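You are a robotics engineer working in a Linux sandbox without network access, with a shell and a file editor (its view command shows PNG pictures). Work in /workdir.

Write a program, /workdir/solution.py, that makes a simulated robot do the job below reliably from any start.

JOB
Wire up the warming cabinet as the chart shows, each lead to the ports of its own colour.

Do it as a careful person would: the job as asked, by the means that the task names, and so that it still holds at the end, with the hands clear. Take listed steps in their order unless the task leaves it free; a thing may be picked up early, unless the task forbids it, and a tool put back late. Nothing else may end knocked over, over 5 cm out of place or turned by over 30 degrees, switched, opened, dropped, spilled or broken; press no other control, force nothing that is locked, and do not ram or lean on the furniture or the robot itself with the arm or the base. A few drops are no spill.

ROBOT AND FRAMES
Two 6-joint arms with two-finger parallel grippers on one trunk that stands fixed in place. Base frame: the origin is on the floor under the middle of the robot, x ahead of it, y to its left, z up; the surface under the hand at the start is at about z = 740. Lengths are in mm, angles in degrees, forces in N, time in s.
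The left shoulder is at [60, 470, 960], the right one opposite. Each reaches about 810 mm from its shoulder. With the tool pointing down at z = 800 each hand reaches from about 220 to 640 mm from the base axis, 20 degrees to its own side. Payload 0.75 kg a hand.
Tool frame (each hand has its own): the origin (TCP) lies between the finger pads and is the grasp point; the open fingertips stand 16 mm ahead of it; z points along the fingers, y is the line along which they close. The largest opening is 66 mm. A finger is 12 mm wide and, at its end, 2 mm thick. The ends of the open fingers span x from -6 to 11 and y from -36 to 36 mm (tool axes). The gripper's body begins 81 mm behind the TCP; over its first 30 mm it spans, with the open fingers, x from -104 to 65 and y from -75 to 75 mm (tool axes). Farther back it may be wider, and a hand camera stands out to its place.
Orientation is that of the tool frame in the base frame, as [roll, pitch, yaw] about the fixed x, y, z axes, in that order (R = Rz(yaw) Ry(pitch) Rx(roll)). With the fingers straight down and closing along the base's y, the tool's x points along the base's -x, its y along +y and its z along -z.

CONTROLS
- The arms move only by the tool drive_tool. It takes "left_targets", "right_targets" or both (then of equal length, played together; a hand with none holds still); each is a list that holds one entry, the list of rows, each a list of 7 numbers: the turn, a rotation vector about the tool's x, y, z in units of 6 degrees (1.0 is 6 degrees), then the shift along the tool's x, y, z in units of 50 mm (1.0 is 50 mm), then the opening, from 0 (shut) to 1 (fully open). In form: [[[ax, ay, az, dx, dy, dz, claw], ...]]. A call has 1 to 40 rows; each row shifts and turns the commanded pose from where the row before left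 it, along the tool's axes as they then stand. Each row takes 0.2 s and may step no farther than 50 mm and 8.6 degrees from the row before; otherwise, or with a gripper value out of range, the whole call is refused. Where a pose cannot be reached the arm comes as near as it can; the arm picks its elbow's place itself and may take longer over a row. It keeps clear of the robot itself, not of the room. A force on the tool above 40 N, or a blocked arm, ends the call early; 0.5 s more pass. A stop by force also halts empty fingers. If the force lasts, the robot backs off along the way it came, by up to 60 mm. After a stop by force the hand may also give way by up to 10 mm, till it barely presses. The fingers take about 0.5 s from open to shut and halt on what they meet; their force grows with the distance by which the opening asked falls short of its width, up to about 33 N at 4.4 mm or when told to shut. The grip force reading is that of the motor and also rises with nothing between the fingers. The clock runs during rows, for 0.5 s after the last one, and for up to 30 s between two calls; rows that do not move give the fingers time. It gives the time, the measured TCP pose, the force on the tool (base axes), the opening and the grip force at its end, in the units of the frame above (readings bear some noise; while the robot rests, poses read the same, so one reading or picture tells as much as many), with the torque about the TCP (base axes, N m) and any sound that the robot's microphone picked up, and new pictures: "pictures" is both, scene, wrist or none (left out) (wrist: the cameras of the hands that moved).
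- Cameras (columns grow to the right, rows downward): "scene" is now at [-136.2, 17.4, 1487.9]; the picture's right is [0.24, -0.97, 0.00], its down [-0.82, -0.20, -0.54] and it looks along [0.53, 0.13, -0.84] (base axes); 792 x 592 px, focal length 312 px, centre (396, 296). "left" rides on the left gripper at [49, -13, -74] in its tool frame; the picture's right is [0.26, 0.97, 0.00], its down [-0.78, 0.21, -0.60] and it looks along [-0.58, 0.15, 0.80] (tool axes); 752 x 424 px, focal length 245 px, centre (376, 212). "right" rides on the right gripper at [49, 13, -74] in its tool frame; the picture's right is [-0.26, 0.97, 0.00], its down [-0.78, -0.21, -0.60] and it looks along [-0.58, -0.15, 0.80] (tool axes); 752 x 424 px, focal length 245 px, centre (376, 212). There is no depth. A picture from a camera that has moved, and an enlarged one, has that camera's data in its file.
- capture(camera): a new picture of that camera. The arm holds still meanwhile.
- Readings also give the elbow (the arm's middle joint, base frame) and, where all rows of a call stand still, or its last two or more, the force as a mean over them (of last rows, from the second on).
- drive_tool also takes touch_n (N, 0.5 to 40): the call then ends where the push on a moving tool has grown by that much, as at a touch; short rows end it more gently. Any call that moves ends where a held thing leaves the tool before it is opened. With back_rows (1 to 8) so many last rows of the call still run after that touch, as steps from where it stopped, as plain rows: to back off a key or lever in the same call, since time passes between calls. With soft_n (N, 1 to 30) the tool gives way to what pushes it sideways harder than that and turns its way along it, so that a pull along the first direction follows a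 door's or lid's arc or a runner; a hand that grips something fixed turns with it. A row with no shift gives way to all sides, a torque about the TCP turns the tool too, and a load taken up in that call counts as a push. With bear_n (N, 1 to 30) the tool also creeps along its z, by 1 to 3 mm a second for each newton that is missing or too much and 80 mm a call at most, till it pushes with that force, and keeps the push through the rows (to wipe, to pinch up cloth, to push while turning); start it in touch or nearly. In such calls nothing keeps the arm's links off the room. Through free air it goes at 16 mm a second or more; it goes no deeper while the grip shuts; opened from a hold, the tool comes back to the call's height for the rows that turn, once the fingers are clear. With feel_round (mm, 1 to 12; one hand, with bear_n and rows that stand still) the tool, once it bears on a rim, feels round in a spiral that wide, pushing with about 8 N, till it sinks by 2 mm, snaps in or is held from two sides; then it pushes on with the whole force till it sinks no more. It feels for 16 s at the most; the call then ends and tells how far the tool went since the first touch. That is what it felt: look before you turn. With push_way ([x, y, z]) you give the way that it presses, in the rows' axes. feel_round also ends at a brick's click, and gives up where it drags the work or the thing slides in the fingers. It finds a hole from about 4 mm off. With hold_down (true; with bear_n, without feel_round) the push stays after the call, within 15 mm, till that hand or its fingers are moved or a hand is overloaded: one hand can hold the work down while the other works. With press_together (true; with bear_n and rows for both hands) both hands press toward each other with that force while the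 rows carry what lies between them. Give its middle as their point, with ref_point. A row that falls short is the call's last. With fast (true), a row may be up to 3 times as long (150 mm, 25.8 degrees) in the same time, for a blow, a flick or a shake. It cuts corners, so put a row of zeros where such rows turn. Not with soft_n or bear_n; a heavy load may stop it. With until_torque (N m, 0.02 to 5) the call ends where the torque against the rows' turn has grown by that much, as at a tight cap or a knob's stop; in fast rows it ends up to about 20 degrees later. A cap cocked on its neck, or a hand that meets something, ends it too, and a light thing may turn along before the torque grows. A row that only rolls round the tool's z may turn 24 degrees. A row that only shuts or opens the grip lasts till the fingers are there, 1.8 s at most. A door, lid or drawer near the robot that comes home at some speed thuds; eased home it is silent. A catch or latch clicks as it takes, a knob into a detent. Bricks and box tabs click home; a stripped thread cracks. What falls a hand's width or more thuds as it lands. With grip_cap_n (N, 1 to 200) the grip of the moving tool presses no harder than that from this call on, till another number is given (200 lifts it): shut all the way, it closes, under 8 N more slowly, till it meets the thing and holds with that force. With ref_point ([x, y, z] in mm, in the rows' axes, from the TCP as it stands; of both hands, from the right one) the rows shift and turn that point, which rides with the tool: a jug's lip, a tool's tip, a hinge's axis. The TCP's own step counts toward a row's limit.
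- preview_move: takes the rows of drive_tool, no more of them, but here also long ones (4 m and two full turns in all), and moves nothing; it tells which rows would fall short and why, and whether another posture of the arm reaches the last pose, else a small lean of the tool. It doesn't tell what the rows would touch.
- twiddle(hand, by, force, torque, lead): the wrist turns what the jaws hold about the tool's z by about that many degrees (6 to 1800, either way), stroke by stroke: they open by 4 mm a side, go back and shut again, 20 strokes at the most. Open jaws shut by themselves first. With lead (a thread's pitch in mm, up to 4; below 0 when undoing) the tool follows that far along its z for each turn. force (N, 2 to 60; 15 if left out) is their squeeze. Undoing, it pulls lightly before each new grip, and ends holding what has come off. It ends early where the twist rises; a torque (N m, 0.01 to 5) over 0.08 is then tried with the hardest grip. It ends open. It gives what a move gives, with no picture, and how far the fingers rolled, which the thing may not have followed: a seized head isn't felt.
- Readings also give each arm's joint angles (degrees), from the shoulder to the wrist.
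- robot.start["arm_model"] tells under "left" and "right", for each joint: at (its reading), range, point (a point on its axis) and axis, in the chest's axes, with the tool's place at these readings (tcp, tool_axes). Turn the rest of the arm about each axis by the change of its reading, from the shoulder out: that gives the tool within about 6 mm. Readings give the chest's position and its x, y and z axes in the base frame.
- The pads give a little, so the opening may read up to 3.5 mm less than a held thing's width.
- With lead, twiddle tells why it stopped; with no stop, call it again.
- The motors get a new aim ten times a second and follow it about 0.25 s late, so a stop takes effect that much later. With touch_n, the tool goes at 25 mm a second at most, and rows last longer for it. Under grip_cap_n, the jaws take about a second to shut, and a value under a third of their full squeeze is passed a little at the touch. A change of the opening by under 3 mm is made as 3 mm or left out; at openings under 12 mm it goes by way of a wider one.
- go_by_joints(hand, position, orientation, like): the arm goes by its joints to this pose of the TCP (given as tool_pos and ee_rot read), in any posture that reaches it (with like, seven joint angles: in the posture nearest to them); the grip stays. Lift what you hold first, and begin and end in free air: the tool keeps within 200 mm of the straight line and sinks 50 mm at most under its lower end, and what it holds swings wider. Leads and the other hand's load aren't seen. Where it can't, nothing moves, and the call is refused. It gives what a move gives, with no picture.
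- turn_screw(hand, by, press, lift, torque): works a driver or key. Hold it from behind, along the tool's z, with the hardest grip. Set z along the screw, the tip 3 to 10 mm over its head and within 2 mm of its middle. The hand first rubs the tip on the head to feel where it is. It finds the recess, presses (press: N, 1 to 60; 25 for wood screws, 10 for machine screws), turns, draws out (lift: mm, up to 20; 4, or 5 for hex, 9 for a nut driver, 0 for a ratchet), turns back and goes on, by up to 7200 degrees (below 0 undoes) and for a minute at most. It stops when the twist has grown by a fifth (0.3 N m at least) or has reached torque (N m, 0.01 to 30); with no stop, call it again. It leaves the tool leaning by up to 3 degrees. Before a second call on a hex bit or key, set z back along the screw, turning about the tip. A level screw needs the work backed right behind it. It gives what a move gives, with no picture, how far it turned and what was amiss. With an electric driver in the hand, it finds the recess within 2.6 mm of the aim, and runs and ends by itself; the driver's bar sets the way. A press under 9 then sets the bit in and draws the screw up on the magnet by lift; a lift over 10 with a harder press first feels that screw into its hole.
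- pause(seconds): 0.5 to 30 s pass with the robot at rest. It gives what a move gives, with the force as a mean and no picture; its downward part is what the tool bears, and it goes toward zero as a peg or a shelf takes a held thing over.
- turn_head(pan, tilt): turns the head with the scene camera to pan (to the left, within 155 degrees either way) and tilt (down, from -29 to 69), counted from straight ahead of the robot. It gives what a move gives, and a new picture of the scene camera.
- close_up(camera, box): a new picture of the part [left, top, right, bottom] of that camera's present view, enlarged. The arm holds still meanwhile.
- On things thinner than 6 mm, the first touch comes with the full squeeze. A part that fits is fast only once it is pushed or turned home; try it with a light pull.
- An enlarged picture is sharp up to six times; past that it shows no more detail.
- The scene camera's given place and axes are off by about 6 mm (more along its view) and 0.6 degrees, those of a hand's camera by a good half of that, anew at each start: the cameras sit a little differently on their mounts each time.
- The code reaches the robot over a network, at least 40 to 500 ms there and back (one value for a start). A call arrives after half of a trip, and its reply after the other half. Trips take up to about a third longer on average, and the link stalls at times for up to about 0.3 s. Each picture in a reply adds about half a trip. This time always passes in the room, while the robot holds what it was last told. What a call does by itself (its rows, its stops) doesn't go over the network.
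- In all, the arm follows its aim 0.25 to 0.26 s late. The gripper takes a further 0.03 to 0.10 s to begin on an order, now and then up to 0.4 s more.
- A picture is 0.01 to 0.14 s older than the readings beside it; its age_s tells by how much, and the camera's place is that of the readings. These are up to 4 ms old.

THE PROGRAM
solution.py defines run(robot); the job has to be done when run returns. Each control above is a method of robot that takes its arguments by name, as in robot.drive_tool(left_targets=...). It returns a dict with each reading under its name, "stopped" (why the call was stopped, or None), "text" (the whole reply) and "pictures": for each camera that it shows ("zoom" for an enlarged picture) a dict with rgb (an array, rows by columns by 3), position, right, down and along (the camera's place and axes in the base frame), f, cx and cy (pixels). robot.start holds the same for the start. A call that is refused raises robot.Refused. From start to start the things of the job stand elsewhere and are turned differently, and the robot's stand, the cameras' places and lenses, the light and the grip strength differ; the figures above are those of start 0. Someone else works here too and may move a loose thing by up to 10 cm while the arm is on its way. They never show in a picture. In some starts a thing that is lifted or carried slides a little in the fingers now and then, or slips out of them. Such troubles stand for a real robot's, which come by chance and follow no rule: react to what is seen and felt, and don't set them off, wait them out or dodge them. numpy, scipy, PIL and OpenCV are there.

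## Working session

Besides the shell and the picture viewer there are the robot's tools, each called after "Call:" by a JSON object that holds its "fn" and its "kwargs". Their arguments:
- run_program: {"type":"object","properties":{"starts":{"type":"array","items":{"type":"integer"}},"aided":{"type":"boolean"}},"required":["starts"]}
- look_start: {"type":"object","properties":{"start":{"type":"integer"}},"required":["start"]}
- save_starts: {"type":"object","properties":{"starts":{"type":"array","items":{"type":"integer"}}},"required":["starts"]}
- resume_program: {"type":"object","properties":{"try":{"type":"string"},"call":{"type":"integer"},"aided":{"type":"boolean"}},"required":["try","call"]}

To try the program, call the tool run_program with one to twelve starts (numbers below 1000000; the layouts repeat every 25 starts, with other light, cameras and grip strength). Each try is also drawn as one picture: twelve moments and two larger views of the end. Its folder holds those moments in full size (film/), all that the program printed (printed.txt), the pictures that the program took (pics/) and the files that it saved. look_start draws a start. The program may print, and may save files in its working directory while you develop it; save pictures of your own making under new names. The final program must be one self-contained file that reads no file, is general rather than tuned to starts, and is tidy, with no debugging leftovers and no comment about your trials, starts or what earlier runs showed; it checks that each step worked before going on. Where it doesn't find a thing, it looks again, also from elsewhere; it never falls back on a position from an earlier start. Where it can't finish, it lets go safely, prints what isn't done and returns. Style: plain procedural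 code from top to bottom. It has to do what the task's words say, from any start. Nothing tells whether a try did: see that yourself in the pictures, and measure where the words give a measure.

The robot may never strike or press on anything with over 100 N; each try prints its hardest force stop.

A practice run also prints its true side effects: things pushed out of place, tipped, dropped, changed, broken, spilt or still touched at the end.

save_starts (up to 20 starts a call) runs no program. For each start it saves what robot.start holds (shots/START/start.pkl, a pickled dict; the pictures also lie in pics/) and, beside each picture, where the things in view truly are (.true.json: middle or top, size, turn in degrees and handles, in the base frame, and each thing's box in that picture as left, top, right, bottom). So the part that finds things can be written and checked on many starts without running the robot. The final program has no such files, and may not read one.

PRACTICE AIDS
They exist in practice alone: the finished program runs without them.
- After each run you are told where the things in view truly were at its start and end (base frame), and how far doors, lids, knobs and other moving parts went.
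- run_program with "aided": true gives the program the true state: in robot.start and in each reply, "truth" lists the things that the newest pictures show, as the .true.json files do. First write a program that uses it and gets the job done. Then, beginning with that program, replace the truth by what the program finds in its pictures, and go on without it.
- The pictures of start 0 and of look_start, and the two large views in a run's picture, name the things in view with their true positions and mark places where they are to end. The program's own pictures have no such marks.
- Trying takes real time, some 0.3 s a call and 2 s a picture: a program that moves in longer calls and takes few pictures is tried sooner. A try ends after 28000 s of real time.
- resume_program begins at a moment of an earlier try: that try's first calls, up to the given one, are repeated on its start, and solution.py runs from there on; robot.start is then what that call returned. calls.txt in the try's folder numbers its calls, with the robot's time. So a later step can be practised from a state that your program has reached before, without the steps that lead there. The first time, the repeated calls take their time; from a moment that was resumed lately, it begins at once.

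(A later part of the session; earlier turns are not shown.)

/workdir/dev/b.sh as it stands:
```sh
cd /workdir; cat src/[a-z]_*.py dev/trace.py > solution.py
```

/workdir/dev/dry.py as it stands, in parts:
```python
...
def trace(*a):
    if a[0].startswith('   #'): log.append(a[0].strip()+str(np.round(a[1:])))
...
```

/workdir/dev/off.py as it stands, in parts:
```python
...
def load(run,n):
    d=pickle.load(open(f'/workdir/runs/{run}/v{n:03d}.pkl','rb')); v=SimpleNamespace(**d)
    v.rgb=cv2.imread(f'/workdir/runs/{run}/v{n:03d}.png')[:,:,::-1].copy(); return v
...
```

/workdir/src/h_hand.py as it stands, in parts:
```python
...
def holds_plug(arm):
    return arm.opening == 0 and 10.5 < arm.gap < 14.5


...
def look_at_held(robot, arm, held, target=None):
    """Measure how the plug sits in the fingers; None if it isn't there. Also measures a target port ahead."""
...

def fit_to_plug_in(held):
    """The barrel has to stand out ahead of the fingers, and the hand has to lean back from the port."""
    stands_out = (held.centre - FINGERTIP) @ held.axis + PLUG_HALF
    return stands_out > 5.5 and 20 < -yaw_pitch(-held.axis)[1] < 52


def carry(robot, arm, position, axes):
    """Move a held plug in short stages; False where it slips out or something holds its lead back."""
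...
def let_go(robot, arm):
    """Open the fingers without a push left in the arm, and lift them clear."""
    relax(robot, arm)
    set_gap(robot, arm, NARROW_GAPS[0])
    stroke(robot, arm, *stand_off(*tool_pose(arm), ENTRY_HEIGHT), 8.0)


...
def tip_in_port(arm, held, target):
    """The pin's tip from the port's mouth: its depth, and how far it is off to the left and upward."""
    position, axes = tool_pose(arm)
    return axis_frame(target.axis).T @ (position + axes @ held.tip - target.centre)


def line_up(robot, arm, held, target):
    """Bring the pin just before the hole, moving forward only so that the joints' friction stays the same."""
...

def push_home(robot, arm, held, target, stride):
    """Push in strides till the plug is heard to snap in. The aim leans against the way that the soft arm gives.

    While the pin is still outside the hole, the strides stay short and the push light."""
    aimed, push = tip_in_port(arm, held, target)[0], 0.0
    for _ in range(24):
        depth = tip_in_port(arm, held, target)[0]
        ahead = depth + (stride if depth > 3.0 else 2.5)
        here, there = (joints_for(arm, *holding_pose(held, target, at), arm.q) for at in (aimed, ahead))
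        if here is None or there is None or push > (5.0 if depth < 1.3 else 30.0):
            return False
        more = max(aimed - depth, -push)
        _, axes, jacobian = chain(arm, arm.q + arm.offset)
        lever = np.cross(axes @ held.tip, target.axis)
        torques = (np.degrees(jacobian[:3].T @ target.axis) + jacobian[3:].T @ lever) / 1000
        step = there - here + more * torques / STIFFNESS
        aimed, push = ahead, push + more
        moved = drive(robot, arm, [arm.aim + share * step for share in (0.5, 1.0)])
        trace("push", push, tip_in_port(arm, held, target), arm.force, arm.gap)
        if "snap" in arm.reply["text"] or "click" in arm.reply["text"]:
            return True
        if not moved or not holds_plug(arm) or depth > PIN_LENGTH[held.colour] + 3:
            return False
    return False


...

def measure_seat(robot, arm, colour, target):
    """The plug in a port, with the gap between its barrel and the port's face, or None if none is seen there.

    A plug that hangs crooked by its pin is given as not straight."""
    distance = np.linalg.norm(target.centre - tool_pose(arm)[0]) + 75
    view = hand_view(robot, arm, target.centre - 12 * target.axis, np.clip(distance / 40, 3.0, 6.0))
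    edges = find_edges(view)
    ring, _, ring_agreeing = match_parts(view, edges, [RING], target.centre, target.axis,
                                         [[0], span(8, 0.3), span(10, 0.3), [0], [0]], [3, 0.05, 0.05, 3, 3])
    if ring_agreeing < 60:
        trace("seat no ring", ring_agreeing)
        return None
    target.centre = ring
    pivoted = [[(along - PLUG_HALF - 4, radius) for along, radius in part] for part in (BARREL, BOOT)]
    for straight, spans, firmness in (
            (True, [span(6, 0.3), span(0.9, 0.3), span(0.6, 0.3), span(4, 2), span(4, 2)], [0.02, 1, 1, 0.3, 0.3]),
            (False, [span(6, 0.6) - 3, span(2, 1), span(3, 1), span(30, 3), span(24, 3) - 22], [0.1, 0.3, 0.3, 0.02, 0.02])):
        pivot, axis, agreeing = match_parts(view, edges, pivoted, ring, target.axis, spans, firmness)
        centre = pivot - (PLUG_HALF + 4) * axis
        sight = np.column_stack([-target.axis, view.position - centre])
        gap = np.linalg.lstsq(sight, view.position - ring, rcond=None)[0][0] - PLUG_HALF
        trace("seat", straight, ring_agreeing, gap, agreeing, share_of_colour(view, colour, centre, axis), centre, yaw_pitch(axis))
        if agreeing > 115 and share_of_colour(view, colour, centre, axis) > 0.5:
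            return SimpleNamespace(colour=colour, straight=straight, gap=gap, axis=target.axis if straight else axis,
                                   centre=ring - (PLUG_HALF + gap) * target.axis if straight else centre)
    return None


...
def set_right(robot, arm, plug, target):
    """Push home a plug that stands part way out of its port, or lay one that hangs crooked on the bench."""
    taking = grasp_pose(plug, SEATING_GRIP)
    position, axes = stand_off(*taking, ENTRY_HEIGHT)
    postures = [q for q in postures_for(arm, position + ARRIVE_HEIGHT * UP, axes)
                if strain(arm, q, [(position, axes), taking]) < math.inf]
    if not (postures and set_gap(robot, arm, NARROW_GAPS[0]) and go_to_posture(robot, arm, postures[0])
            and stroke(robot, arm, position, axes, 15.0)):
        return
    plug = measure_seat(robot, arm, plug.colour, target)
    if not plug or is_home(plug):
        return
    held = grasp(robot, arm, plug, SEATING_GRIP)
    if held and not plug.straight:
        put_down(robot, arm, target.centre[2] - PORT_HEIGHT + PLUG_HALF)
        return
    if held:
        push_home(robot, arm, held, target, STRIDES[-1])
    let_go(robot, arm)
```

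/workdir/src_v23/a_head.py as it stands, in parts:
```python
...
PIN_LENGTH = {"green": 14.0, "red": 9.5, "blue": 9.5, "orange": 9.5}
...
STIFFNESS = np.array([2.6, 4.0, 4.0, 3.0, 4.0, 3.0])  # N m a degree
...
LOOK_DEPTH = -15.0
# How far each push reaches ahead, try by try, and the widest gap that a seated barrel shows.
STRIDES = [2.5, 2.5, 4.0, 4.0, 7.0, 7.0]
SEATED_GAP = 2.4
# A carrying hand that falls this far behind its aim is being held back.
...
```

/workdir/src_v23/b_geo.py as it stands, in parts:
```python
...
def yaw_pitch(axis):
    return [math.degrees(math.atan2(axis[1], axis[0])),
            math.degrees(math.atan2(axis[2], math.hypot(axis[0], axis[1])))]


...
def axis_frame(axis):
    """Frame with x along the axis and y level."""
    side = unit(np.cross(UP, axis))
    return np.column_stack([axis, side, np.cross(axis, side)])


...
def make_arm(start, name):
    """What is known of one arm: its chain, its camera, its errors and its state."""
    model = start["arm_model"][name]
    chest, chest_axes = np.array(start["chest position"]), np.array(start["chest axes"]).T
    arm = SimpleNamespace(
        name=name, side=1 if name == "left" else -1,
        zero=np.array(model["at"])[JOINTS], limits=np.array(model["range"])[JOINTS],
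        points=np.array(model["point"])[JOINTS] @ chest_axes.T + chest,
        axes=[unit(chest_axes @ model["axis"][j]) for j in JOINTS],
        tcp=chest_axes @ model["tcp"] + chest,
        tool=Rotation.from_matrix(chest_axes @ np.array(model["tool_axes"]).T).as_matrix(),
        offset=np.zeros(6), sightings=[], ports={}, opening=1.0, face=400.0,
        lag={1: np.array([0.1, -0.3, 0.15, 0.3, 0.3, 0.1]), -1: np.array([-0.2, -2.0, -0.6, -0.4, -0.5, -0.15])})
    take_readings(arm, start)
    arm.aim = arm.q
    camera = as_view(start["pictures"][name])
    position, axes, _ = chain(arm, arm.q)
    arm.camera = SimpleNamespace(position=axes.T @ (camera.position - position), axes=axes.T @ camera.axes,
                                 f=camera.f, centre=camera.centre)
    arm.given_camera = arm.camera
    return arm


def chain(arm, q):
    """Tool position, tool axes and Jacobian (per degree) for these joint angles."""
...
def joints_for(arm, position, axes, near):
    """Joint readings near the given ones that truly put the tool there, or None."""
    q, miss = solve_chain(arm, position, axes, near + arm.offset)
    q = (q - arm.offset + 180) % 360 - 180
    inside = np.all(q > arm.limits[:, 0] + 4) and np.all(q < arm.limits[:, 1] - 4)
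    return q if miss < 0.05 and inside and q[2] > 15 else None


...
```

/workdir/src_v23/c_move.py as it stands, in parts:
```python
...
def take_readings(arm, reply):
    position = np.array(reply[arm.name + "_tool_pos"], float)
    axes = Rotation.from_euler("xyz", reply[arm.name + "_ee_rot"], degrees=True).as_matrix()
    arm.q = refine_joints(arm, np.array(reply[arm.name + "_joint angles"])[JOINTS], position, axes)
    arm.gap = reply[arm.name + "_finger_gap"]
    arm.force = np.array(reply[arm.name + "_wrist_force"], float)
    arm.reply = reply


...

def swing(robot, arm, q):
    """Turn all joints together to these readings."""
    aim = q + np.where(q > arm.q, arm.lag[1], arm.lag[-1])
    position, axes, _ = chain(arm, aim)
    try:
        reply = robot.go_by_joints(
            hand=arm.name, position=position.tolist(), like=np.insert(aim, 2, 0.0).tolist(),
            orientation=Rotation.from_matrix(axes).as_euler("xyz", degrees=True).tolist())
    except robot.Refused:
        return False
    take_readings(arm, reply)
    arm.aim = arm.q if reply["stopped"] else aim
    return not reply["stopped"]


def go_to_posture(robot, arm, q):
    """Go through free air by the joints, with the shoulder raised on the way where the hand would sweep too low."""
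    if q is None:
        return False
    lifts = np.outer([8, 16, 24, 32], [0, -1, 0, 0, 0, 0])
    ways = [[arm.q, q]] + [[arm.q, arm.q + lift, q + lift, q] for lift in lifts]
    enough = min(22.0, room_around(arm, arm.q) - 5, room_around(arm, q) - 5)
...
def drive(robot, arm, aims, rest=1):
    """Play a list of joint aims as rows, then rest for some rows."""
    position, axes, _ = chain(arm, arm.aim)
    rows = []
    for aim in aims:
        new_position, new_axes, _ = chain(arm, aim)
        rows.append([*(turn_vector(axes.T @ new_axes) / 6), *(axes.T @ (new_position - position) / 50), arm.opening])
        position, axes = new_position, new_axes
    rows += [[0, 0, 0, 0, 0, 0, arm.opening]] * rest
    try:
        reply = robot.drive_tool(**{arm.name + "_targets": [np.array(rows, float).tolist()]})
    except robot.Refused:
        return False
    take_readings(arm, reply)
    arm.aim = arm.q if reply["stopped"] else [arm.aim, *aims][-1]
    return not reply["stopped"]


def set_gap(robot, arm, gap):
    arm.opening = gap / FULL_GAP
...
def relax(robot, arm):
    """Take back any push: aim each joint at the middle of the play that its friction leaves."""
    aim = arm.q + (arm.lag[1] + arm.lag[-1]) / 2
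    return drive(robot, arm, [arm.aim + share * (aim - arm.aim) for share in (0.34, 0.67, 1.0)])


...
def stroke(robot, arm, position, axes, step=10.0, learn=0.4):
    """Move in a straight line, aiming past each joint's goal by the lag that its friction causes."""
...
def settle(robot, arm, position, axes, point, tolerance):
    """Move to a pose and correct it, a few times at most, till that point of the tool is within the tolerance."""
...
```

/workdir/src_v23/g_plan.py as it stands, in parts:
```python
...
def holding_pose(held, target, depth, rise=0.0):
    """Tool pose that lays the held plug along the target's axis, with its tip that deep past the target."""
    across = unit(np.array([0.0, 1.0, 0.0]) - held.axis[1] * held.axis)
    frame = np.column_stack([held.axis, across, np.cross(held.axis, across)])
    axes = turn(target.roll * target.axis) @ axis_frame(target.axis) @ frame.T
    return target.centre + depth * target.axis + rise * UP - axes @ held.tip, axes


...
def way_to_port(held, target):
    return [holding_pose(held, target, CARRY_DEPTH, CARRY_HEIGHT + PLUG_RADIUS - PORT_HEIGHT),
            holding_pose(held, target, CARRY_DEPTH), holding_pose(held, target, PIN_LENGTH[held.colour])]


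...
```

```bash
cd /workdir && python3 - <<'EOF'
import re
def sub(path, old, new):
    s = open(path).read()
    assert s.count(old) == 1, (path, old[:60], s.count(old))
    open(path, 'w').write(s.replace(old, new))

sub('src/c_move.py', '''    arm.force = np.array(reply[arm.name + "_wrist_force"], float)
    arm.reply = reply
''', '''    arm.clicked = arm.clicked or any(sound in reply.get("text", "") for sound in ("snap", "click"))
    arm.force = np.array(reply[arm.name + "_wrist_force"], float)  # DEV
    arm.reply = reply  # DEV
''')
sub('src/b_geo.py', 'opening=1.0, face=400.0,', 'opening=1.0, clicked=False, face=400.0,')
sub('src/c_move.py', '''def swing(robot, arm, q):
    """Turn all joints together to these readings."""
    aim = q + np.where(q > arm.q, arm.lag[1], arm.lag[-1])
    position, axes, _ = chain(arm, aim)
''', '''def slack_aim(arm):
    """The aim that pushes on nothing: each joint in the middle of the play that its friction leaves."""
    return arm.q + (arm.lag[1] + arm.lag[-1]) / 2


def aim_joints(robot, arm, aim):
    position, axes, _ = chain(arm, aim)
''')
sub('src/c_move.py', '''    return not reply["stopped"]


def go_to_posture''', '''    return not reply["stopped"]


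def swing(robot, arm, q):
    """Turn all joints together to these readings."""
    return aim_joints(robot, arm, q + np.where(q > arm.q, arm.lag[1], arm.lag[-1]))


def go_to_posture''')
sub('src/c_move.py', '''    """Play a list of joint aims as rows, then rest for some rows."""''',
 '''    """Play a list of joint aims as rows, then rest for some rows. A stop leaves the aim unknown, so it is set anew."""''')
sub('src/c_move.py', '''    arm.aim = arm.q if reply["stopped"] else [arm.aim, *aims][-1]
    return not reply["stopped"]
''', '''    arm.aim = arm.q if reply["stopped"] else [arm.aim, *aims][-1]
    if reply["stopped"]:
        aim_joints(robot, arm, slack_aim(arm))
    return not reply["stopped"]
''')
sub('src/c_move.py', '''    """Take back any push: aim each joint at the middle of the play that its friction leaves."""
    aim = arm.q + (arm.lag[1] + arm.lag[-1]) / 2
    return drive(robot, arm, [arm.aim + share * (aim - arm.aim) for share in (0.34, 0.67, 1.0)])
''', '''    """Take back any push."""
    return drive(robot, arm, [arm.aim + share * (slack_aim(arm) - arm.aim) for share in (0.34, 0.67, 1.0)])
''')

s = open('src/h_hand.py').read()
a = s.index('def push_home('); b = s.index('def measure_seat(')
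s = s[:a] + '''def push_in(robot, arm, held, target, stride):
    """Push in strides till the plug is heard to snap in. The aim leans against the way that the soft arm gives.

    While the pin is still outside the hole, the strides stay short and the push light."""
    aimed, push = tip_in_port(arm, held, target)[0], 0.0
    arm.clicked = False
    for _ in range(24):
        depth = tip_in_port(arm, held, target)[0]
        ahead = depth + (stride if depth > IN_HOLE else STRIDES[0])
        here, there = (joints_for(arm, *holding_pose(held, target, at), arm.q) for at in (aimed, ahead))
        if here is None or there is None or push > (5.0 if depth < 1.3 else 30.0) or depth > PIN_LENGTH[held.colour] + 2:
            break
        more = max(aimed - depth, -push)
        _, axes, jacobian = chain(arm, arm.q + arm.offset)
        lever = np.cross(axes @ held.tip, target.axis)
        torques = (np.degrees(jacobian[:3].T @ target.axis) + jacobian[3:].T @ lever) / 1000
        step = there - here + more * torques / STIFFNESS
        aimed, push = ahead, push + more
        moved = drive(robot, arm, [arm.aim + share * step for share in (0.5, 1.0)])
        trace("push", push, tip_in_port(arm, held, target), arm.force, arm.gap, arm.reply[arm.name + "_finger_force"], stride)
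        if arm.clicked or not moved or not holds_plug(arm):
            break
    relax(robot, arm)
    return arm.clicked


def push_home(robot, arm, held, target):
    """Push till the plug snaps in, anew with longer strides where the push ends with the pin part way in."""
    for stride in STRIDES:
        if push_in(robot, arm, held, target, stride):
            return True
        if not holds_plug(arm) or not IN_HOLE < tip_in_port(arm, held, target)[0] < PIN_LENGTH[held.colour]:
            break
    return False


def plug_in(robot, arm, held, target):
    """Take the held plug to its port and push it home. False where the fingers have to put it down again."""
    if not fit_to_plug_in(held) or not all(carry(robot, arm, *pose) for pose in way_to_port(held, target)[:2]):
        return False
    for left, up in AIM_SHIFTS:
        lower = 0.4 * max(0.0, tilt_of(held) - 30)
        settle(robot, arm, *holding_pose(held, target, LOOK_DEPTH, -lower), held.tip, 2.5)
        held = look_at_held(robot, arm, held, target)
        if not held or not fit_to_plug_in(held):
            return False
        aim = SimpleNamespace(centre=target.centre + axis_frame(target.axis) @ [0.0, left, up], axis=target.axis,
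                              roll=target.roll)
        if line_up(robot, arm, held, aim) and push_home(robot, arm, held, aim):
            return True
        stroke(robot, arm, *holding_pose(held, target, LOOK_DEPTH - 8), 3.0, 0.0)
    return False


''' + s[b:]
open('src/h_hand.py', 'w').write(s)
sub('src/h_hand.py', '''def fit_to_plug_in(held):''', '''def tilt_of(held):
    """How far the hand leans from upright when the held plug lies level."""
    return -yaw_pitch(-held.axis)[1]


def fit_to_plug_in(held):''')
sub('src/h_hand.py', '20 < -yaw_pitch(-held.axis)[1] < 52', '20 < tilt_of(held) < 52')
sub('src/h_hand.py', 'push_home(robot, arm, held, target, STRIDES[-1])', 'push_home(robot, arm, held, target)')
sub('src/h_hand.py', '''    """Open the fingers without a push left in the arm, and lift them clear."""
    relax(robot, arm)
''', '''    """Open the fingers without a push left in the arm, and lift them clear."""
    relax(robot, arm)
''')
sub('src/a_head.py', '''# How far each push reaches ahead, try by try, and the widest gap that a seated barrel shows.
STRIDES = [2.5, 2.5, 4.0, 4.0, 7.0, 7.0]
''', '''IN_HOLE = 3.0
# How far to the left and up the pin is aimed from the hole as seen, and how far each push reaches ahead, try by try.
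AIM_SHIFTS = [(0.0, 0.0), (0.0, 0.0), (0.0, 1.0), (0.0, -1.0), (1.0, 0.0), (-1.0, 0.0)]
STRIDES = [2.5, 5.0, 9.0]
# The widest gap that a seated barrel shows.
''')
EOF
grep -n "text" src/*.py | head; python3 -c "
import pickle
d=pickle.load(open('shots/0/start.pkl','rb')); print(list(d.keys())); print(repr(d.get('text'))[:300])"; sh dev/b.sh; python3 -c "import solution"
```

```text
src/c_move.py:8:    arm.clicked = arm.clicked or any(sound in reply.get("text", "") for sound in ("snap", "click"))
['stopped', 'text', 't', 'left_tool_pos', 'left_ee_rot', 'left_wrist_force', 'left_wrist_torque', 'left_finger_gap', 'left_finger_force', 'left_joint angles', 'left_elbow', 'right_tool_pos', 'right_ee_rot', 'right_wrist_force', 'right_wrist_torque', 'right_finger_gap', 'right_finger_force', 'right_joint angles', 'right_elbow', 'chest position', 'chest axes', 'head pan, tilt', 'pictures', 'arm_model']
't: 0.0\nleft_tool_pos: [336.6, 291.4, 1076.2]\nleft_ee_rot: [179.6, -0.5, 179.9]\nleft_wrist_force: [0.5, -0.1, 0.7]\nleft_wrist_torque: [-0.01, 0.0, -0.02]\nleft_finger_gap: 65.9\nleft_finger_force: 0.1\nleft_joint angles: [32.9, -5.3, 0.0, 93.0, 0.0, 92.9, 32.7]\nleft_elbow: [87.0, 452.8, 1264.0]
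```

```bash
cd /workdir && sed -i 's/reply.get("text", "")/reply["text"]/' src/c_move.py && sh dev/b.sh && python3 -c "import solution" && rm -rf src_v24 && cp -r src src_v24
```

```text
(no output)
```

Call:
{"fn": "run_program", "kwargs": {"starts": [26,27,28,29,30,31,32,33,34,35,36,37]}}

```text
start 26: the program ran to its end; ended at 503 s after 383 calls; force stops 0; side effects: none; picture: runs/024_start26/film.png
truly, at the start (base frame, mm): red lead middle [252.0, 317.0, 744.0]; red plug middle [375.0, 332.0, 747.0], turned -123.0 degrees; red plug middle [289.0, 198.0, 747.0], turned -122.0 degrees; orange lead middle [236.0, 19.0, 742.0]; orange plug middle [306.0, 248.0, 747.0], turned -82.0 degrees; orange plug middle [381.0, -177.0, 747.0], turned -84.0 degrees; blue lead middle [262.0, -24.0, 744.0]; blue plug middle [375.0, 106.0, 747.0], turned -109.0 degrees; blue plug middle [332.0, -196.0, 747.0], turned -98.0 degrees; green lead middle [334.0, -85.0, 749.0]; green plug middle [364.0, 7.0, 747.0], turned -87.0 degrees
truly, at the end (base frame, mm): red lead middle [339.0, 225.0, 765.0]; red plug middle [429.0, 320.0, 779.0], turned -90.0 degrees; red plug middle [430.0, 164.0, 780.0], turned -88.0 degrees; orange lead middle [305.0, -8.0, 753.0]; orange plug middle [430.0, 115.0, 780.0], turned -91.0 degrees; orange plug middle [429.0, -195.0, 779.0], turned -89.0 degrees; blue lead middle [339.0, -94.0, 758.0]; blue plug middle [430.0, 65.0, 780.0], turned -90.0 degrees; blue plug middle [429.0, -255.0, 779.0], turned -90.0 degrees; green lead middle [359.0, -70.0, 760.0]; green plug middle [432.0, 15.0, 780.0], turned -90.0 degrees
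All plugs are home in the ports of their colour.

start 27: the program ran to its end; ended at 554 s after 414 calls; force stops 0; side effects: none; picture: runs/024_start27/film.png
truly, at the start (base frame, mm): red lead middle [236.0, 257.0, 744.0]; red plug middle [334.0, 333.0, 747.0], turned -91.0 degrees; red plug middle [328.0, 175.0, 747.0], turned -92.0 degrees; orange lead middle [235.0, 3.0, 743.0]; orange plug middle [362.0, 209.0, 747.0], turned -96.0 degrees; orange plug middle [320.0, -219.0, 747.0], turned -94.0 degrees; blue lead middle [260.0, -154.0, 743.0]; blue plug middle [312.0, 23.0, 747.0], turned -77.0 degrees; blue plug middle [387.0, -289.0, 747.0], turned -77.0 degrees; green lead middle [341.0, -112.0, 749.0]; green plug middle [384.0, -14.0, 747.0], turned -94.0 degrees
truly, at the end (base frame, mm): red lead middle [344.0, 169.0, 765.0]; red plug middle [428.0, 270.0, 780.0], turned -89.0 degrees; red plug middle [430.0, 115.0, 780.0], turned -89.0 degrees; orange lead middle [301.0, -67.0, 752.0]; orange plug middle [430.0, 65.0, 779.0], turned -89.0 degrees; orange plug middle [429.0, -245.0, 779.0], turned -90.0 degrees; blue lead middle [338.0, -146.0, 757.0]; blue plug middle [430.0, 15.0, 780.0], turned -89.0 degrees; blue plug middle [428.0, -305.0, 780.0], turned -90.0 degrees; green lead middle [359.0, -121.0, 760.0]; green plug middle [432.0, -35.0, 780.0], turned -91.0 degrees
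All plugs are home in the ports of their colour.

start 28: the program ran to its end; ended at 466 s after 376 calls; force stops 0; side effects: none; picture: runs/024_start28/film.png
truly, at the start (base frame, mm): red lead middle [323.0, 305.0, 743.0]; red plug middle [414.0, 390.0, 747.0], turned -87.0 degrees; red plug middle [422.0, 230.0, 747.0], turned -87.0 degrees; orange lead middle [313.0, -87.0, 742.0]; orange plug middle [420.0, 129.0, 747.0], turned -89.0 degrees; orange plug middle [411.0, -297.0, 747.0], turned -86.0 degrees; blue lead middle [284.0, -88.0, 744.0]; blue plug middle [341.0, 89.0, 747.0], turned -77.0 degrees; blue plug middle [408.0, -224.0, 747.0], turned -77.0 degrees; green lead middle [387.0, -37.0, 749.0]; green plug middle [413.0, 75.0, 747.0], turned -93.0 degrees; wiring chart middle [737.0, 192.0, 873.0], turned -93.0 degrees
truly, at the end (base frame, mm): red lead middle [385.0, 244.0, 760.0]; red plug middle [478.0, 320.0, 780.0], turned -90.0 degrees; red plug middle [478.0, 165.0, 780.0], turned -90.0 degrees; orange lead middle [341.0, -46.0, 754.0]; orange plug middle [478.0, 114.0, 780.0], turned -89.0 degrees; orange plug middle [479.0, -195.0, 780.0], turned -90.0 degrees; blue lead middle [389.0, -95.0, 757.0]; blue plug middle [479.0, 65.0, 780.0], turned -90.0 degrees; blue plug middle [480.0, -255.0, 780.0], turned -90.0 degrees; green lead middle [408.0, -71.0, 761.0]; green plug middle [481.0, 15.0, 780.0], turned -90.0 degrees
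All plugs are home in the ports of their colour.

start 29: the program ran to its end; ended at 510 s after 405 calls; force stops 0; side effects: none; picture: runs/024_start29/film.png
truly, at the start (base frame, mm): red lead middle [300.0, 232.0, 743.0]; red plug middle [392.0, 316.0, 747.0], turned -88.0 degrees; red plug middle [398.0, 156.0, 747.0], turned -88.0 degrees; orange lead middle [272.0, -80.0, 742.0]; orange plug middle [425.0, 106.0, 747.0], turned -103.0 degrees; orange plug middle [328.0, -313.0, 747.0], turned -103.0 degrees; blue lead middle [306.0, -155.0, 743.0]; blue plug middle [360.0, 22.0, 747.0], turned -77.0 degrees; blue plug middle [433.0, -290.0, 747.0], turned -77.0 degrees; green lead middle [390.0, -112.0, 749.0]; green plug middle [431.0, -17.0, 747.0], turned -97.0 degrees
truly, at the end (base frame, mm): red lead middle [386.0, 193.0, 758.0]; red plug middle [479.0, 270.0, 779.0], turned -90.0 degrees; red plug middle [480.0, 115.0, 779.0], turned -90.0 degrees; orange lead middle [340.0, -88.0, 754.0]; orange plug middle [479.0, 65.0, 780.0], turned -90.0 degrees; orange plug middle [479.0, -245.0, 780.0], turned -91.0 degrees; blue lead middle [388.0, -146.0, 757.0]; blue plug middle [479.0, 15.0, 780.0], turned -89.0 degrees; blue plug middle [479.0, -305.0, 779.0], turned -91.0 degrees; green lead middle [409.0, -121.0, 760.0]; green plug middle [482.0, -35.0, 780.0], turned -91.0 degrees
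All plugs are home in the ports of their colour.

start 30: the program ran to its end; ended at 538 s after 387 calls; force stops 0; side effects: none; picture: runs/024_start30/film.png
truly, at the start (base frame, mm): red lead middle [350.0, 295.0, 743.0]; red plug middle [440.0, 380.0, 747.0], turned -87.0 degrees; red plug middle [449.0, 220.0, 747.0], turned -87.0 degrees; orange lead middle [285.0, -60.0, 743.0]; orange plug middle [389.0, 157.0, 747.0], turned -86.0 degrees; orange plug middle [401.0, -271.0, 747.0], turned -89.0 degrees; blue lead middle [277.0, -31.0, 743.0]; blue plug middle [404.0, 102.0, 747.0], turned -105.0 degrees; blue plug middle [332.0, -209.0, 747.0], turned -105.0 degrees; green lead middle [385.0, -66.0, 749.0]; green plug middle [416.0, 40.0, 747.0], turned -85.0 degrees
truly, at the end (base frame, mm): red lead middle [387.0, 243.0, 759.0]; red plug middle [479.0, 320.0, 780.0], turned -90.0 degrees; red plug middle [480.0, 165.0, 780.0], turned -90.0 degrees; orange lead middle [360.0, -76.0, 755.0]; orange plug middle [480.0, 115.0, 780.0], turned -90.0 degrees; orange plug middle [480.0, -195.0, 780.0], turned -89.0 degrees; blue lead middle [387.0, -90.0, 760.0]; blue plug middle [479.0, 65.0, 779.0], turned -90.0 degrees; blue plug middle [479.0, -255.0, 779.0], turned -90.0 degrees; green lead middle [409.0, -71.0, 760.0]; green plug middle [482.0, 15.0, 780.0], turned -90.0 degrees
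All plugs are home in the ports of their colour.

start 31: the program ran to its end; ended at 575 s after 448 calls; force stops 0; side effects: none; picture: runs/024_start31/film.png
truly, at the start (base frame, mm): red lead middle [343.0, 197.0, 743.0]; red plug middle [465.0, 222.0, 747.0], turned -119.0 degrees; red plug middle [389.0, 81.0, 747.0], turned -119.0 degrees; orange lead middle [290.0, -214.0, 742.0]; orange plug middle [407.0, -4.0, 747.0], turned -93.0 degrees; orange plug middle [386.0, -434.0, 747.0], turned -93.0 degrees; blue lead middle [310.0, -201.0, 743.0]; blue plug middle [426.0, -56.0, 747.0], turned -98.0 degrees; blue plug middle [379.0, -373.0, 747.0], turned -98.0 degrees; green lead middle [392.0, -210.0, 749.0]; green plug middle [434.0, -104.0, 747.0], turned -87.0 degrees
truly, at the end (base frame, mm): red lead middle [386.0, 90.0, 759.0]; red plug middle [479.0, 170.0, 779.0], turned -90.0 degrees; red plug middle [480.0, 15.0, 780.0], turned -90.0 degrees; orange lead middle [342.0, -188.0, 754.0]; orange plug middle [479.0, -35.0, 780.0], turned -91.0 degrees; orange plug middle [480.0, -345.0, 780.0], turned -90.0 degrees; blue lead middle [390.0, -246.0, 756.0]; blue plug middle [480.0, -85.0, 780.0], turned -90.0 degrees; blue plug middle [479.0, -405.0, 779.0], turned -91.0 degrees; green lead middle [409.0, -221.0, 760.0]; green plug middle [481.0, -135.0, 780.0], turned -90.0 degrees
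All plugs are home in the ports of their colour.

start 32: the program ran to its end; ended at 560 s after 370 calls; force stops 0; side effects: none; picture: runs/024_start32/film.png
truly, at the start (base frame, mm): red lead middle [368.0, 310.0, 743.0]; red plug middle [426.0, 420.0, 747.0], turned -68.0 degrees; red plug middle [487.0, 272.0, 747.0], turned -68.0 degrees; orange lead middle [370.0, -22.0, 742.0]; orange plug middle [471.0, 196.0, 747.0], turned -88.0 degrees; orange plug middle [483.0, -234.0, 747.0], turned -88.0 degrees; blue lead middle [392.0, -11.0, 743.0]; blue plug middle [487.0, 148.0, 747.0], turned -91.0 degrees; blue plug middle [483.0, -173.0, 747.0], turned -91.0 degrees; green lead middle [443.0, -31.0, 749.0]; green plug middle [487.0, 67.0, 747.0], turned -82.0 degrees
truly, at the end (base frame, mm): red lead middle [436.0, 292.0, 759.0]; red plug middle [529.0, 370.0, 779.0], turned -91.0 degrees; red plug middle [529.0, 215.0, 780.0], turned -89.0 degrees; orange lead middle [391.0, 9.0, 754.0]; orange plug middle [530.0, 165.0, 780.0], turned -90.0 degrees; orange plug middle [529.0, -145.0, 780.0], turned -92.0 degrees; blue lead middle [439.0, -45.0, 756.0]; blue plug middle [530.0, 115.0, 779.0], turned -90.0 degrees; blue plug middle [530.0, -205.0, 780.0], turned -91.0 degrees; green lead middle [459.0, -22.0, 760.0]; green plug middle [531.0, 65.0, 780.0], turned -89.0 degrees
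All plugs are home in the ports of their colour.

start 33: the program ran to its end; ended at 577 s after 374 calls; force stops 0; side effects: none; picture: runs/024_start33/film.png
truly, at the start (base frame, mm): red lead middle [330.0, 241.0, 743.0]; red plug middle [415.0, 332.0, 747.0], turned -83.0 degrees; red plug middle [434.0, 173.0, 747.0], turned -83.0 degrees; orange lead middle [296.0, -141.0, 742.0]; orange plug middle [379.0, 85.0, 747.0], turned -84.0 degrees; orange plug middle [426.0, -343.0, 747.0], turned -84.0 degrees; blue lead middle [259.0, -23.0, 743.0]; blue plug middle [364.0, 130.0, 747.0], turned -94.0 degrees; blue plug middle [339.0, -189.0, 747.0], turned -94.0 degrees; green lead middle [396.0, -99.0, 749.0]; green plug middle [443.0, 3.0, 747.0], turned -96.0 degrees; wiring chart middle [699.0, 226.0, 873.0], turned -90.0 degrees
truly, at the end (base frame, mm): red lead middle [386.0, 192.0, 761.0]; red plug middle [480.0, 270.0, 780.0], turned -90.0 degrees; red plug middle [480.0, 115.0, 780.0], turned -90.0 degrees; orange lead middle [342.0, -96.0, 754.0]; orange plug middle [479.0, 65.0, 780.0], turned -90.0 degrees; orange plug middle [479.0, -245.0, 780.0], turned -90.0 degrees; blue lead middle [388.0, -146.0, 757.0]; blue plug middle [480.0, 15.0, 780.0], turned -90.0 degrees; blue plug middle [480.0, -305.0, 780.0], turned -91.0 degrees; green lead middle [409.0, -121.0, 760.0]; green plug middle [481.0, -35.0, 780.0], turned -91.0 degrees
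All plugs are home in the ports of their colour.

start 34: the program ran to its end; ended at 704 s after 407 calls; force stops 0; side effects: none; picture: runs/024_start34/film.png
truly, at the start (base frame, mm): red lead middle [403.0, 368.0, 743.0]; red plug middle [470.0, 473.0, 747.0], turned -73.0 degrees; red plug middle [517.0, 320.0, 747.0], turned -73.0 degrees; orange lead middle [345.0, -62.0, 743.0]; orange plug middle [446.0, 178.0, 747.0], turned -78.0 degrees; orange plug middle [434.0, -251.0, 747.0], turned -73.0 degrees; blue lead middle [322.0, -35.0, 743.0]; blue plug middle [398.0, 137.0, 747.0], turned -79.0 degrees; blue plug middle [434.0, -180.0, 747.0], turned -82.0 degrees; green lead middle [448.0, 1.0, 749.0]; green plug middle [497.0, 104.0, 747.0], turned -94.0 degrees
truly, at the end (base frame, mm): red lead middle [470.0, 255.0, 786.0]; red plug middle [529.0, 369.0, 780.0], turned -88.0 degrees; red plug middle [529.0, 214.0, 781.0], turned -87.0 degrees; orange lead middle [416.0, -14.0, 753.0]; orange plug middle [529.0, 165.0, 779.0], turned -90.0 degrees; orange plug middle [529.0, -146.0, 779.0], turned -89.0 degrees; blue lead middle [439.0, -43.0, 757.0]; blue plug middle [530.0, 115.0, 780.0], turned -90.0 degrees; blue plug middle [530.0, -205.0, 780.0], turned -90.0 degrees; green lead middle [459.0, -22.0, 761.0]; green plug middle [531.0, 65.0, 780.0], turned -90.0 degrees
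All plugs are home in the ports of their colour.

start 35: the program ran to its end; ended at 499 s after 380 calls; force stops 0; side effects: none; picture: runs/024_start35/film.png
truly, at the start (base frame, mm): red lead middle [237.0, 256.0, 744.0]; red plug middle [357.0, 288.0, 747.0], turned -115.0 degrees; red plug middle [288.0, 143.0, 747.0], turned -116.0 degrees; orange lead middle [227.0, -9.0, 743.0]; orange plug middle [313.0, 215.0, 747.0], turned -81.0 degrees; orange plug middle [369.0, -213.0, 747.0], turned -93.0 degrees; blue lead middle [251.0, -81.0, 743.0]; blue plug middle [373.0, 59.0, 747.0], turned -101.0 degrees; blue plug middle [314.0, -255.0, 747.0], turned -103.0 degrees; green lead middle [346.0, -109.0, 749.0]; green plug middle [395.0, -12.0, 747.0], turned -95.0 degrees; wiring chart middle [664.0, 142.0, 873.0], turned -85.0 degrees
truly, at the end (base frame, mm): red lead middle [343.0, 169.0, 766.0]; red plug middle [429.0, 270.0, 780.0], turned -90.0 degrees; red plug middle [429.0, 114.0, 780.0], turned -88.0 degrees; orange lead middle [301.0, -67.0, 753.0]; orange plug middle [429.0, 65.0, 779.0], turned -91.0 degrees; orange plug middle [429.0, -245.0, 780.0], turned -90.0 degrees; blue lead middle [339.0, -145.0, 757.0]; blue plug middle [430.0, 15.0, 780.0], turned -90.0 degrees; blue plug middle [430.0, -305.0, 780.0], turned -91.0 degrees; green lead middle [360.0, -121.0, 760.0]; green plug middle [432.0, -35.0, 780.0], turned -91.0 degrees
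All plugs are home in the ports of their colour.

start 36: the program ran to its end; ended at 520 s after 375 calls; force stops 0; side effects: none; picture: runs/024_start36/film.png
truly, at the start (base frame, mm): red lead middle [292.0, 266.0, 743.0]; red plug middle [374.0, 359.0, 747.0], turned -82.0 degrees; red plug middle [398.0, 201.0, 747.0], turned -82.0 degrees; orange lead middle [257.0, -118.0, 742.0]; orange plug middle [369.0, 95.0, 747.0], turned -91.0 degrees; orange plug middle [360.0, -335.0, 747.0], turned -91.0 degrees; blue lead middle [274.0, -110.0, 743.0]; blue plug middle [398.0, 28.0, 747.0], turned -102.0 degrees; blue plug middle [332.0, -286.0, 747.0], turned -102.0 degrees; green lead middle [335.0, -115.0, 749.0]; green plug middle [366.0, -15.0, 747.0], turned -92.0 degrees; wiring chart middle [683.0, 187.0, 873.0], turned -96.0 degrees
truly, at the end (base frame, mm): red lead middle [336.0, 193.0, 759.0]; red plug middle [430.0, 270.0, 779.0], turned -90.0 degrees; red plug middle [429.0, 115.0, 780.0], turned -90.0 degrees; orange lead middle [290.0, -91.0, 754.0]; orange plug middle [429.0, 65.0, 780.0], turned -90.0 degrees; orange plug middle [430.0, -245.0, 779.0], turned -91.0 degrees; blue lead middle [339.0, -144.0, 756.0]; blue plug middle [429.0, 15.0, 780.0], turned -90.0 degrees; blue plug middle [429.0, -305.0, 779.0], turned -91.0 degrees; green lead middle [359.0, -122.0, 760.0]; green plug middle [431.0, -35.0, 780.0], turned -90.0 degrees
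All plugs are home in the ports of their colour.

start 37: the program ran to its end; ended at 534 s after 400 calls; force stops 0; side effects: none; picture: runs/024_start37/film.png
truly, at the start (base frame, mm): red lead middle [285.0, 169.0, 743.0]; red plug middle [349.0, 275.0, 747.0], turned -71.0 degrees; red plug middle [400.0, 124.0, 747.0], turned -71.0 degrees; orange lead middle [284.0, -210.0, 742.0]; orange plug middle [333.0, 26.0, 747.0], turned -75.0 degrees; orange plug middle [443.0, -390.0, 747.0], turned -75.0 degrees; blue lead middle [315.0, -85.0, 743.0]; blue plug middle [450.0, 54.0, 747.0], turned -106.0 degrees; blue plug middle [360.0, -253.0, 747.0], turned -106.0 degrees; green lead middle [397.0, -154.0, 749.0]; green plug middle [446.0, -54.0, 747.0], turned -94.0 degrees
truly, at the end (base frame, mm): red lead middle [386.0, 142.0, 760.0]; red plug middle [479.0, 220.0, 780.0], turned -90.0 degrees; red plug middle [478.0, 65.0, 780.0], turned -90.0 degrees; orange lead middle [342.0, -142.0, 754.0]; orange plug middle [480.0, 15.0, 779.0], turned -90.0 degrees; orange plug middle [480.0, -295.0, 780.0], turned -90.0 degrees; blue lead middle [390.0, -205.0, 758.0]; blue plug middle [480.0, -35.0, 780.0], turned -90.0 degrees; blue plug middle [480.0, -355.0, 780.0], turned -90.0 degrees; green lead middle [409.0, -171.0, 761.0]; green plug middle [481.0, -85.0, 780.0], turned -90.0 degrees
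All plugs are home in the ports of their colour.
```

```bash
cd /workdir && python3 dev/sum.py s 024
```

```text
024_start26 7 plans;   seats 7 maxgap 1.0
024_start27 7 plans; blue3@269:L241(l t30 s0 ok looks2 lines6)  seats 7 maxgap 1.6
024_start28 7 plans;   seats 7 maxgap 1.4
024_start29 7 plans; green4@55:L53(r t30 s0 ok looks2 lines5)  seats 7 maxgap 1.3
024_start30 7 plans;   seats 7 maxgap 1.4
024_start31 9 plans; red0@57:L56(l t25 s0 FAIL looks0 lines0) orange5@286:L252(r t45 s0 FAIL looks2 lines1) orange5@386:L337(r t30 s-15 ok looks1 lines1) ['#61 NO IK [  34.32   23.75  110.79  167.'] seats 7 maxgap 1.1
024_start32 7 plans;   seats 7 maxgap 1.2
024_start33 7 plans;   seats 7 maxgap 1.0
024_start34 7 plans; orange2@329:L289(l t30 s0 ok looks1 lines4)  seats 7 maxgap 1.3
024_start35 7 plans;   seats 7 maxgap 1.2
024_start36 7 plans;   seats 7 maxgap 1.4
024_start37 7 plans; orange5@331:L295(r t35 s-15 ok looks1 lines2)  seats 7 maxgap 1.2
```

View /workdir/runs/024_start34/film.png

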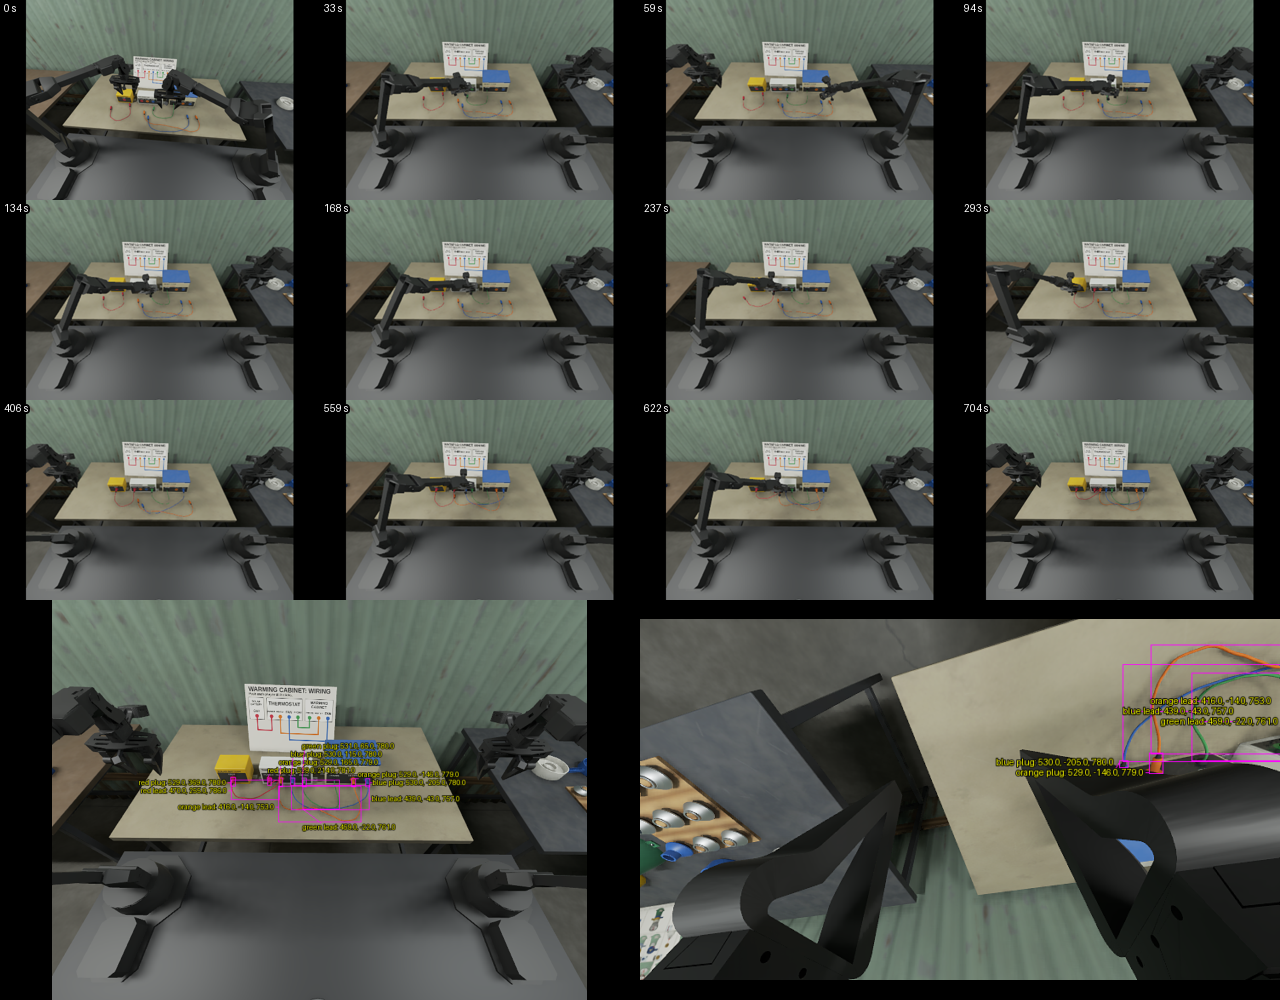

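```bash
cd /workdir && sed -n 56,64p runs/024_start31/trace.txt | cut -c1-200; echo ...; sed -n 252,300p runs/024_start31/trace.txt | cut -c1-160; echo; echo 27; sed -n 256,292p runs/024_start27/trace.txt | cut -c1-160 | grep -v carry; echo 29;  sed -n 66,100p runs/024_start29/trace.txt | cut -c1-160 | grep -v carry
```

```text
PLAN red 0 left 25 0 0 3.00 3.06 [  34.54   16.21  107.73  170.45  -33.77 -170.98] port 185 [471.86 215.4  747.  ] [486.37 172.48 779.25] call 57
view 15 call 61
lying [454.37 224.33 746.2 ] [-28.45   0.39] 208.54 expected [459.29 222.74 746.25]
   #61 NO IK [  34.32   23.75  110.79  167.6   -23.14 -167.88] [434.26 235.22 808.81]
settle [-26.38  10.73 -11.83]
RESULT red 0 False
PLAN green 4 right 30 0 0 3.00 0.35 [ 54.21  26.91  91.65 -34.11  44.07  70.42] port 185 [ 441.43 -103.89  747.  ] [ 490.44 -134.3   780.61] call 69
view 16 call 73
lying [ 429.06 -104.6   746.88] [3.41 0.9 ] 251.04 expected [ 432.14 -103.03  747.2 ]
...
PLAN orange 5 right 45 0 0 3.00 2.89 [ 18.19 -13.78 157.15  67.37 -18.8  -52.33] port 185 [ 397.37 -427.45  747.  ] [ 491.2  -347.21  780.49] call 286
view 32 call 290
lying [ 382.01 -436.07  748.03] [-2.63  0.08] 231.54 expected [ 388.46 -436.21  747.63]
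settle [-3.07 -1.04 -1.32]
settle [-1.47 -1.76 -1.18]
settle [-1.1  -0.73 -0.88]
grasp 12.40 [-3.5  0.8 10.3]
carry [-1.95  0.21 -2.43] [  4.5   1.7 -13.5]
carry [-1.19  0.3  -1.86] [  5.5   1.1 -12.6]
carry [-0.47  0.82 -1.07] [  6.8   0.9 -11.8]
view 33 call 298
held [ 7.81  0.02 11.22] [ -0.33 -45.13] 145.20
carry [ 0.45  0.38 -0.01] [-6.4 -4.2  4.1]
carry [ 0.49  0.29 -0.15] [-7.4 -3.   3.6]
carry [ 1.59  0.86 -0.21] [-8.3 -4.1  4.3]
carry [1.72 0.39 0.73] [-7.8 -4.5  3.8]
carry [2.01 0.87 0.42] [-7.2 -6.5  4.8]
carry [1.06 0.01 1.5 ] [-6.7 -5.5  3.5]
carry [ 0.36 -0.13  0.8 ] [-6.6 -3.   6.1]
carry [ 0.   -0.76  1.16] [-6.3 -3.2  6.5]
settle [0.57 0.24 1.5 ]
view 34 call 308
held [ 7.81  0.03 11.21] [ -0.22 -45.09] 145.18
port [ 490.46 -347.64  780.09] [-0.74 -0.43 -0.39] 157.74
line -9.00 [-10.52  -0.66  -2.27]
line -5.00 [-6.04  0.38 -1.19]
line -1.50 [-1.34  0.07 -0.37]
push 0.00 [ 0.78 -0.48 -0.13] [-8.8 -3.8  5.4] 12.40 33.30 2.50
push 0.37 [ 2.09 -0.19 -0.23] [-13.6  -5.    6.8] 12.40 32.90 2.50
push 1.56 [ 3.39 -0.27 -0.63] [-12.7  -3.    9.2] 12.40 32.60 2.50
push 2.77 [ 3.86 -0.21 -0.96] [-19.6  -4.9   6.1] 12.40 33.00 2.50
push 4.79 [ 4.38 -0.22 -1.05] [-20.2  -6.    9.2] 12.40 32.70 2.50
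push 6.78 [ 5.1  -0.38 -1.62] [-23.4  -5.    8.6] 12.40 33.30 2.50
push 8.55 [ 5.54 -0.42 -1.98] [-24.6  -7.7   9.7] 12.40 33.00 2.50
push 10.61 [ 5.61 -0.47 -1.9 ] [-31.   -6.2   8.5] 12.40 32.60 2.50
push 13.04 [ 5.94 -0.45 -1.98] [-31.2  -5.8   7.3] 12.40 33.40 2.50
push 15.21 [ 7.15 -0.45 -2.07] [-32.6  -6.8   6.4] 12.40 32.70 2.50
push 16.51 [ 9.39 -0.43 -1.22] [-30.2  -4.    5.1] 12.40 32.50 2.50
push 16.77 [12.02 -0.65 -0.37] [-30.1  -3.6   4.5] 12.40 33.30 2.50
settle [ 0.15 -0.88 -0.08]
view 35 call 327
held [12.21 -0.02  6.65] [  0.25 -45.27] 147.07
port [ 490.8  -347.67  780.34] [ 0.34 -0.03  0.25] 161.59
RESULT orange 5 False
PLAN red 0 left 35 0 0 3.00 2.27 [ 47.07  20.02 105.77 -48.73  42.34  88.25] port 185 [471.86 210.03 747.  ] [486.37 172.48 779.25] call 338
view 36 call 344
lying [455.03 217.49 747.  ] [13.84  0.59] 210.04 expected [459.29 217.37 746.25]
settle [-1.18  0.8  -1.66]
settle [-0.63  2.2  -1.03]

27
settle [ 1.12 -0.42 -0.02]
view 32 call 291
held [ 6.38 -0.1  10.13] [ -0.67 -31.09] 164.72
port [449.31  18.7  781.17] [-0.08  0.36  0.9 ] 158.87
line -9.00 [-8.96  0.12 -1.04]
line -5.00 [-5.35  0.45 -0.97]
line -1.50 [-1.92 -0.33 -1.25]
line -9.00 [-7.85 -2.64 -1.63]
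line -5.00 [-2.95 -2.07  3.47]
line -1.50 [-2.41 -0.26 -0.16]
push 0.00 [-1.6   3.01 -4.65] [-9.  12.6  3.4] 12.40 32.60 2.50
push 1.69 [-0.    3.4  -4.39] [-11.8  15.9   2.9] 12.40 32.90 2.50
push 2.59 [-0.03  2.89 -4.68] [-15.1  17.8   4.5] 12.40 32.70 2.50
push 5.12 [-0.04  2.65 -4.89] [-14.4  13.8   3.9] 12.40 32.90 2.50
settle [-0.04 -1.03  1.37]
view 33 call 306
held [ 6.37 -0.08 10.16] [ -0.53 -31.06] 158.17
port [449.33  18.68 781.34] [ 0.03 -0.02  0.17] 157.53
line -9.00 [-9.43  0.91 -0.9 ]
line -5.00 [-5.59  1.04  0.12]
line -1.50 [-1.48  1.35 -0.67]
line -9.00 [-7.33 -0.26 -0.35]
line -5.00 [-5.24  0.27 -0.5 ]
line -1.50 [-2.41  1.42 -0.19]
line -9.00 [-7.93 -1.56  1.87]
line -5.00 [-5.63 -0.8  -0.03]
line -1.50 [-1.57  1.38 -1.06]
line -9.00 [-8.27 -1.91 -0.21]
line -5.00 [-4.58  1.22 -0.14]
line -1.50 [-1.68  1.22  0.32]
push 0.00 [0.23 0.05 0.1 ] [-11.   17.1   2.5] 12.40 33.00 2.50
push 0.58 [ 1.13 -0.12 -0.04] [-12.6  18.1   4.1] 12.40 32.80 2.50
29
settle [1.   2.33 1.42]
view 17 call 74
held [ 6.04 -0.06 10.11] [ -0.15 -30.3 ] 150.58
port [499.75 -30.1  779.95] [ 0.6  -0.24 -0.33] 139.48
line -9.00 [-10.02  -0.62  -0.49]
line -5.00 [-5.08 -1.03 -0.15]
line -1.50 [-0.92 -0.81 -0.77]
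line -9.00 [-8.2  -0.28  0.73]
line -5.00 [-4.99 -0.33 -0.3 ]
line -1.50 [-2.71 -0.88 -0.87]
line -9.00 [-8.24 -0.01  0.6 ]
line -5.00 [-4.3  -0.65  0.23]
line -1.50 [-0.57 -1.36 -1.58]
line -9.00 [-9.07 -0.51  0.38]
line -5.00 [-5.91  1.2   0.52]
line -1.50 [-0.72  1.21  0.14]
push 0.00 [ 0.51  2.13 -0.15] [-14.9 -16.3   3.5] 12.60 28.20 2.50
push 1.27 [ 0.53  3.03 -1.07] [-17.  -16.4   3.7] 12.60 27.80 2.50
push 3.75 [ 0.52  3.22 -1.15] [-6.9  1.4  3.6] 12.60 28.20 2.50
push 6.27 [ 0.52  3.32 -1.15] [-18.  -12.1   4.6] 12.60 28.00 2.50
settle [-0.42  1.45  1.89]
view 18 call 97
held [ 6.06 -0.06 10.12] [  0.02 -30.28] 156.12
port [499.76 -30.05 779.98] [0.01 0.06 0.03] 140.85
line -9.00 [-8.93 -0.58  0.12]
line -5.00 [-4.49  0.04  0.01]
line -1.50 [-1.51  0.28  0.01]
push 0.00 [ 0.85 -1.07  0.25] [-11.2 -14.6   3.8] 12.60 27.80 2.50
push 0.14 [ 2.89 -0.12 -0.36] [-12.5 -15.6   3.7] 12.60 27.80 2.50
push 0.59 [ 4.8   0.13 -0.33] [-16.1 -18.5   4.5] 12.60 28.30 2.50
push 1.19 [ 4.81  0.11 -0.31] [-17.2 -18.2   3.8] 12.60 28.40 2.50
```

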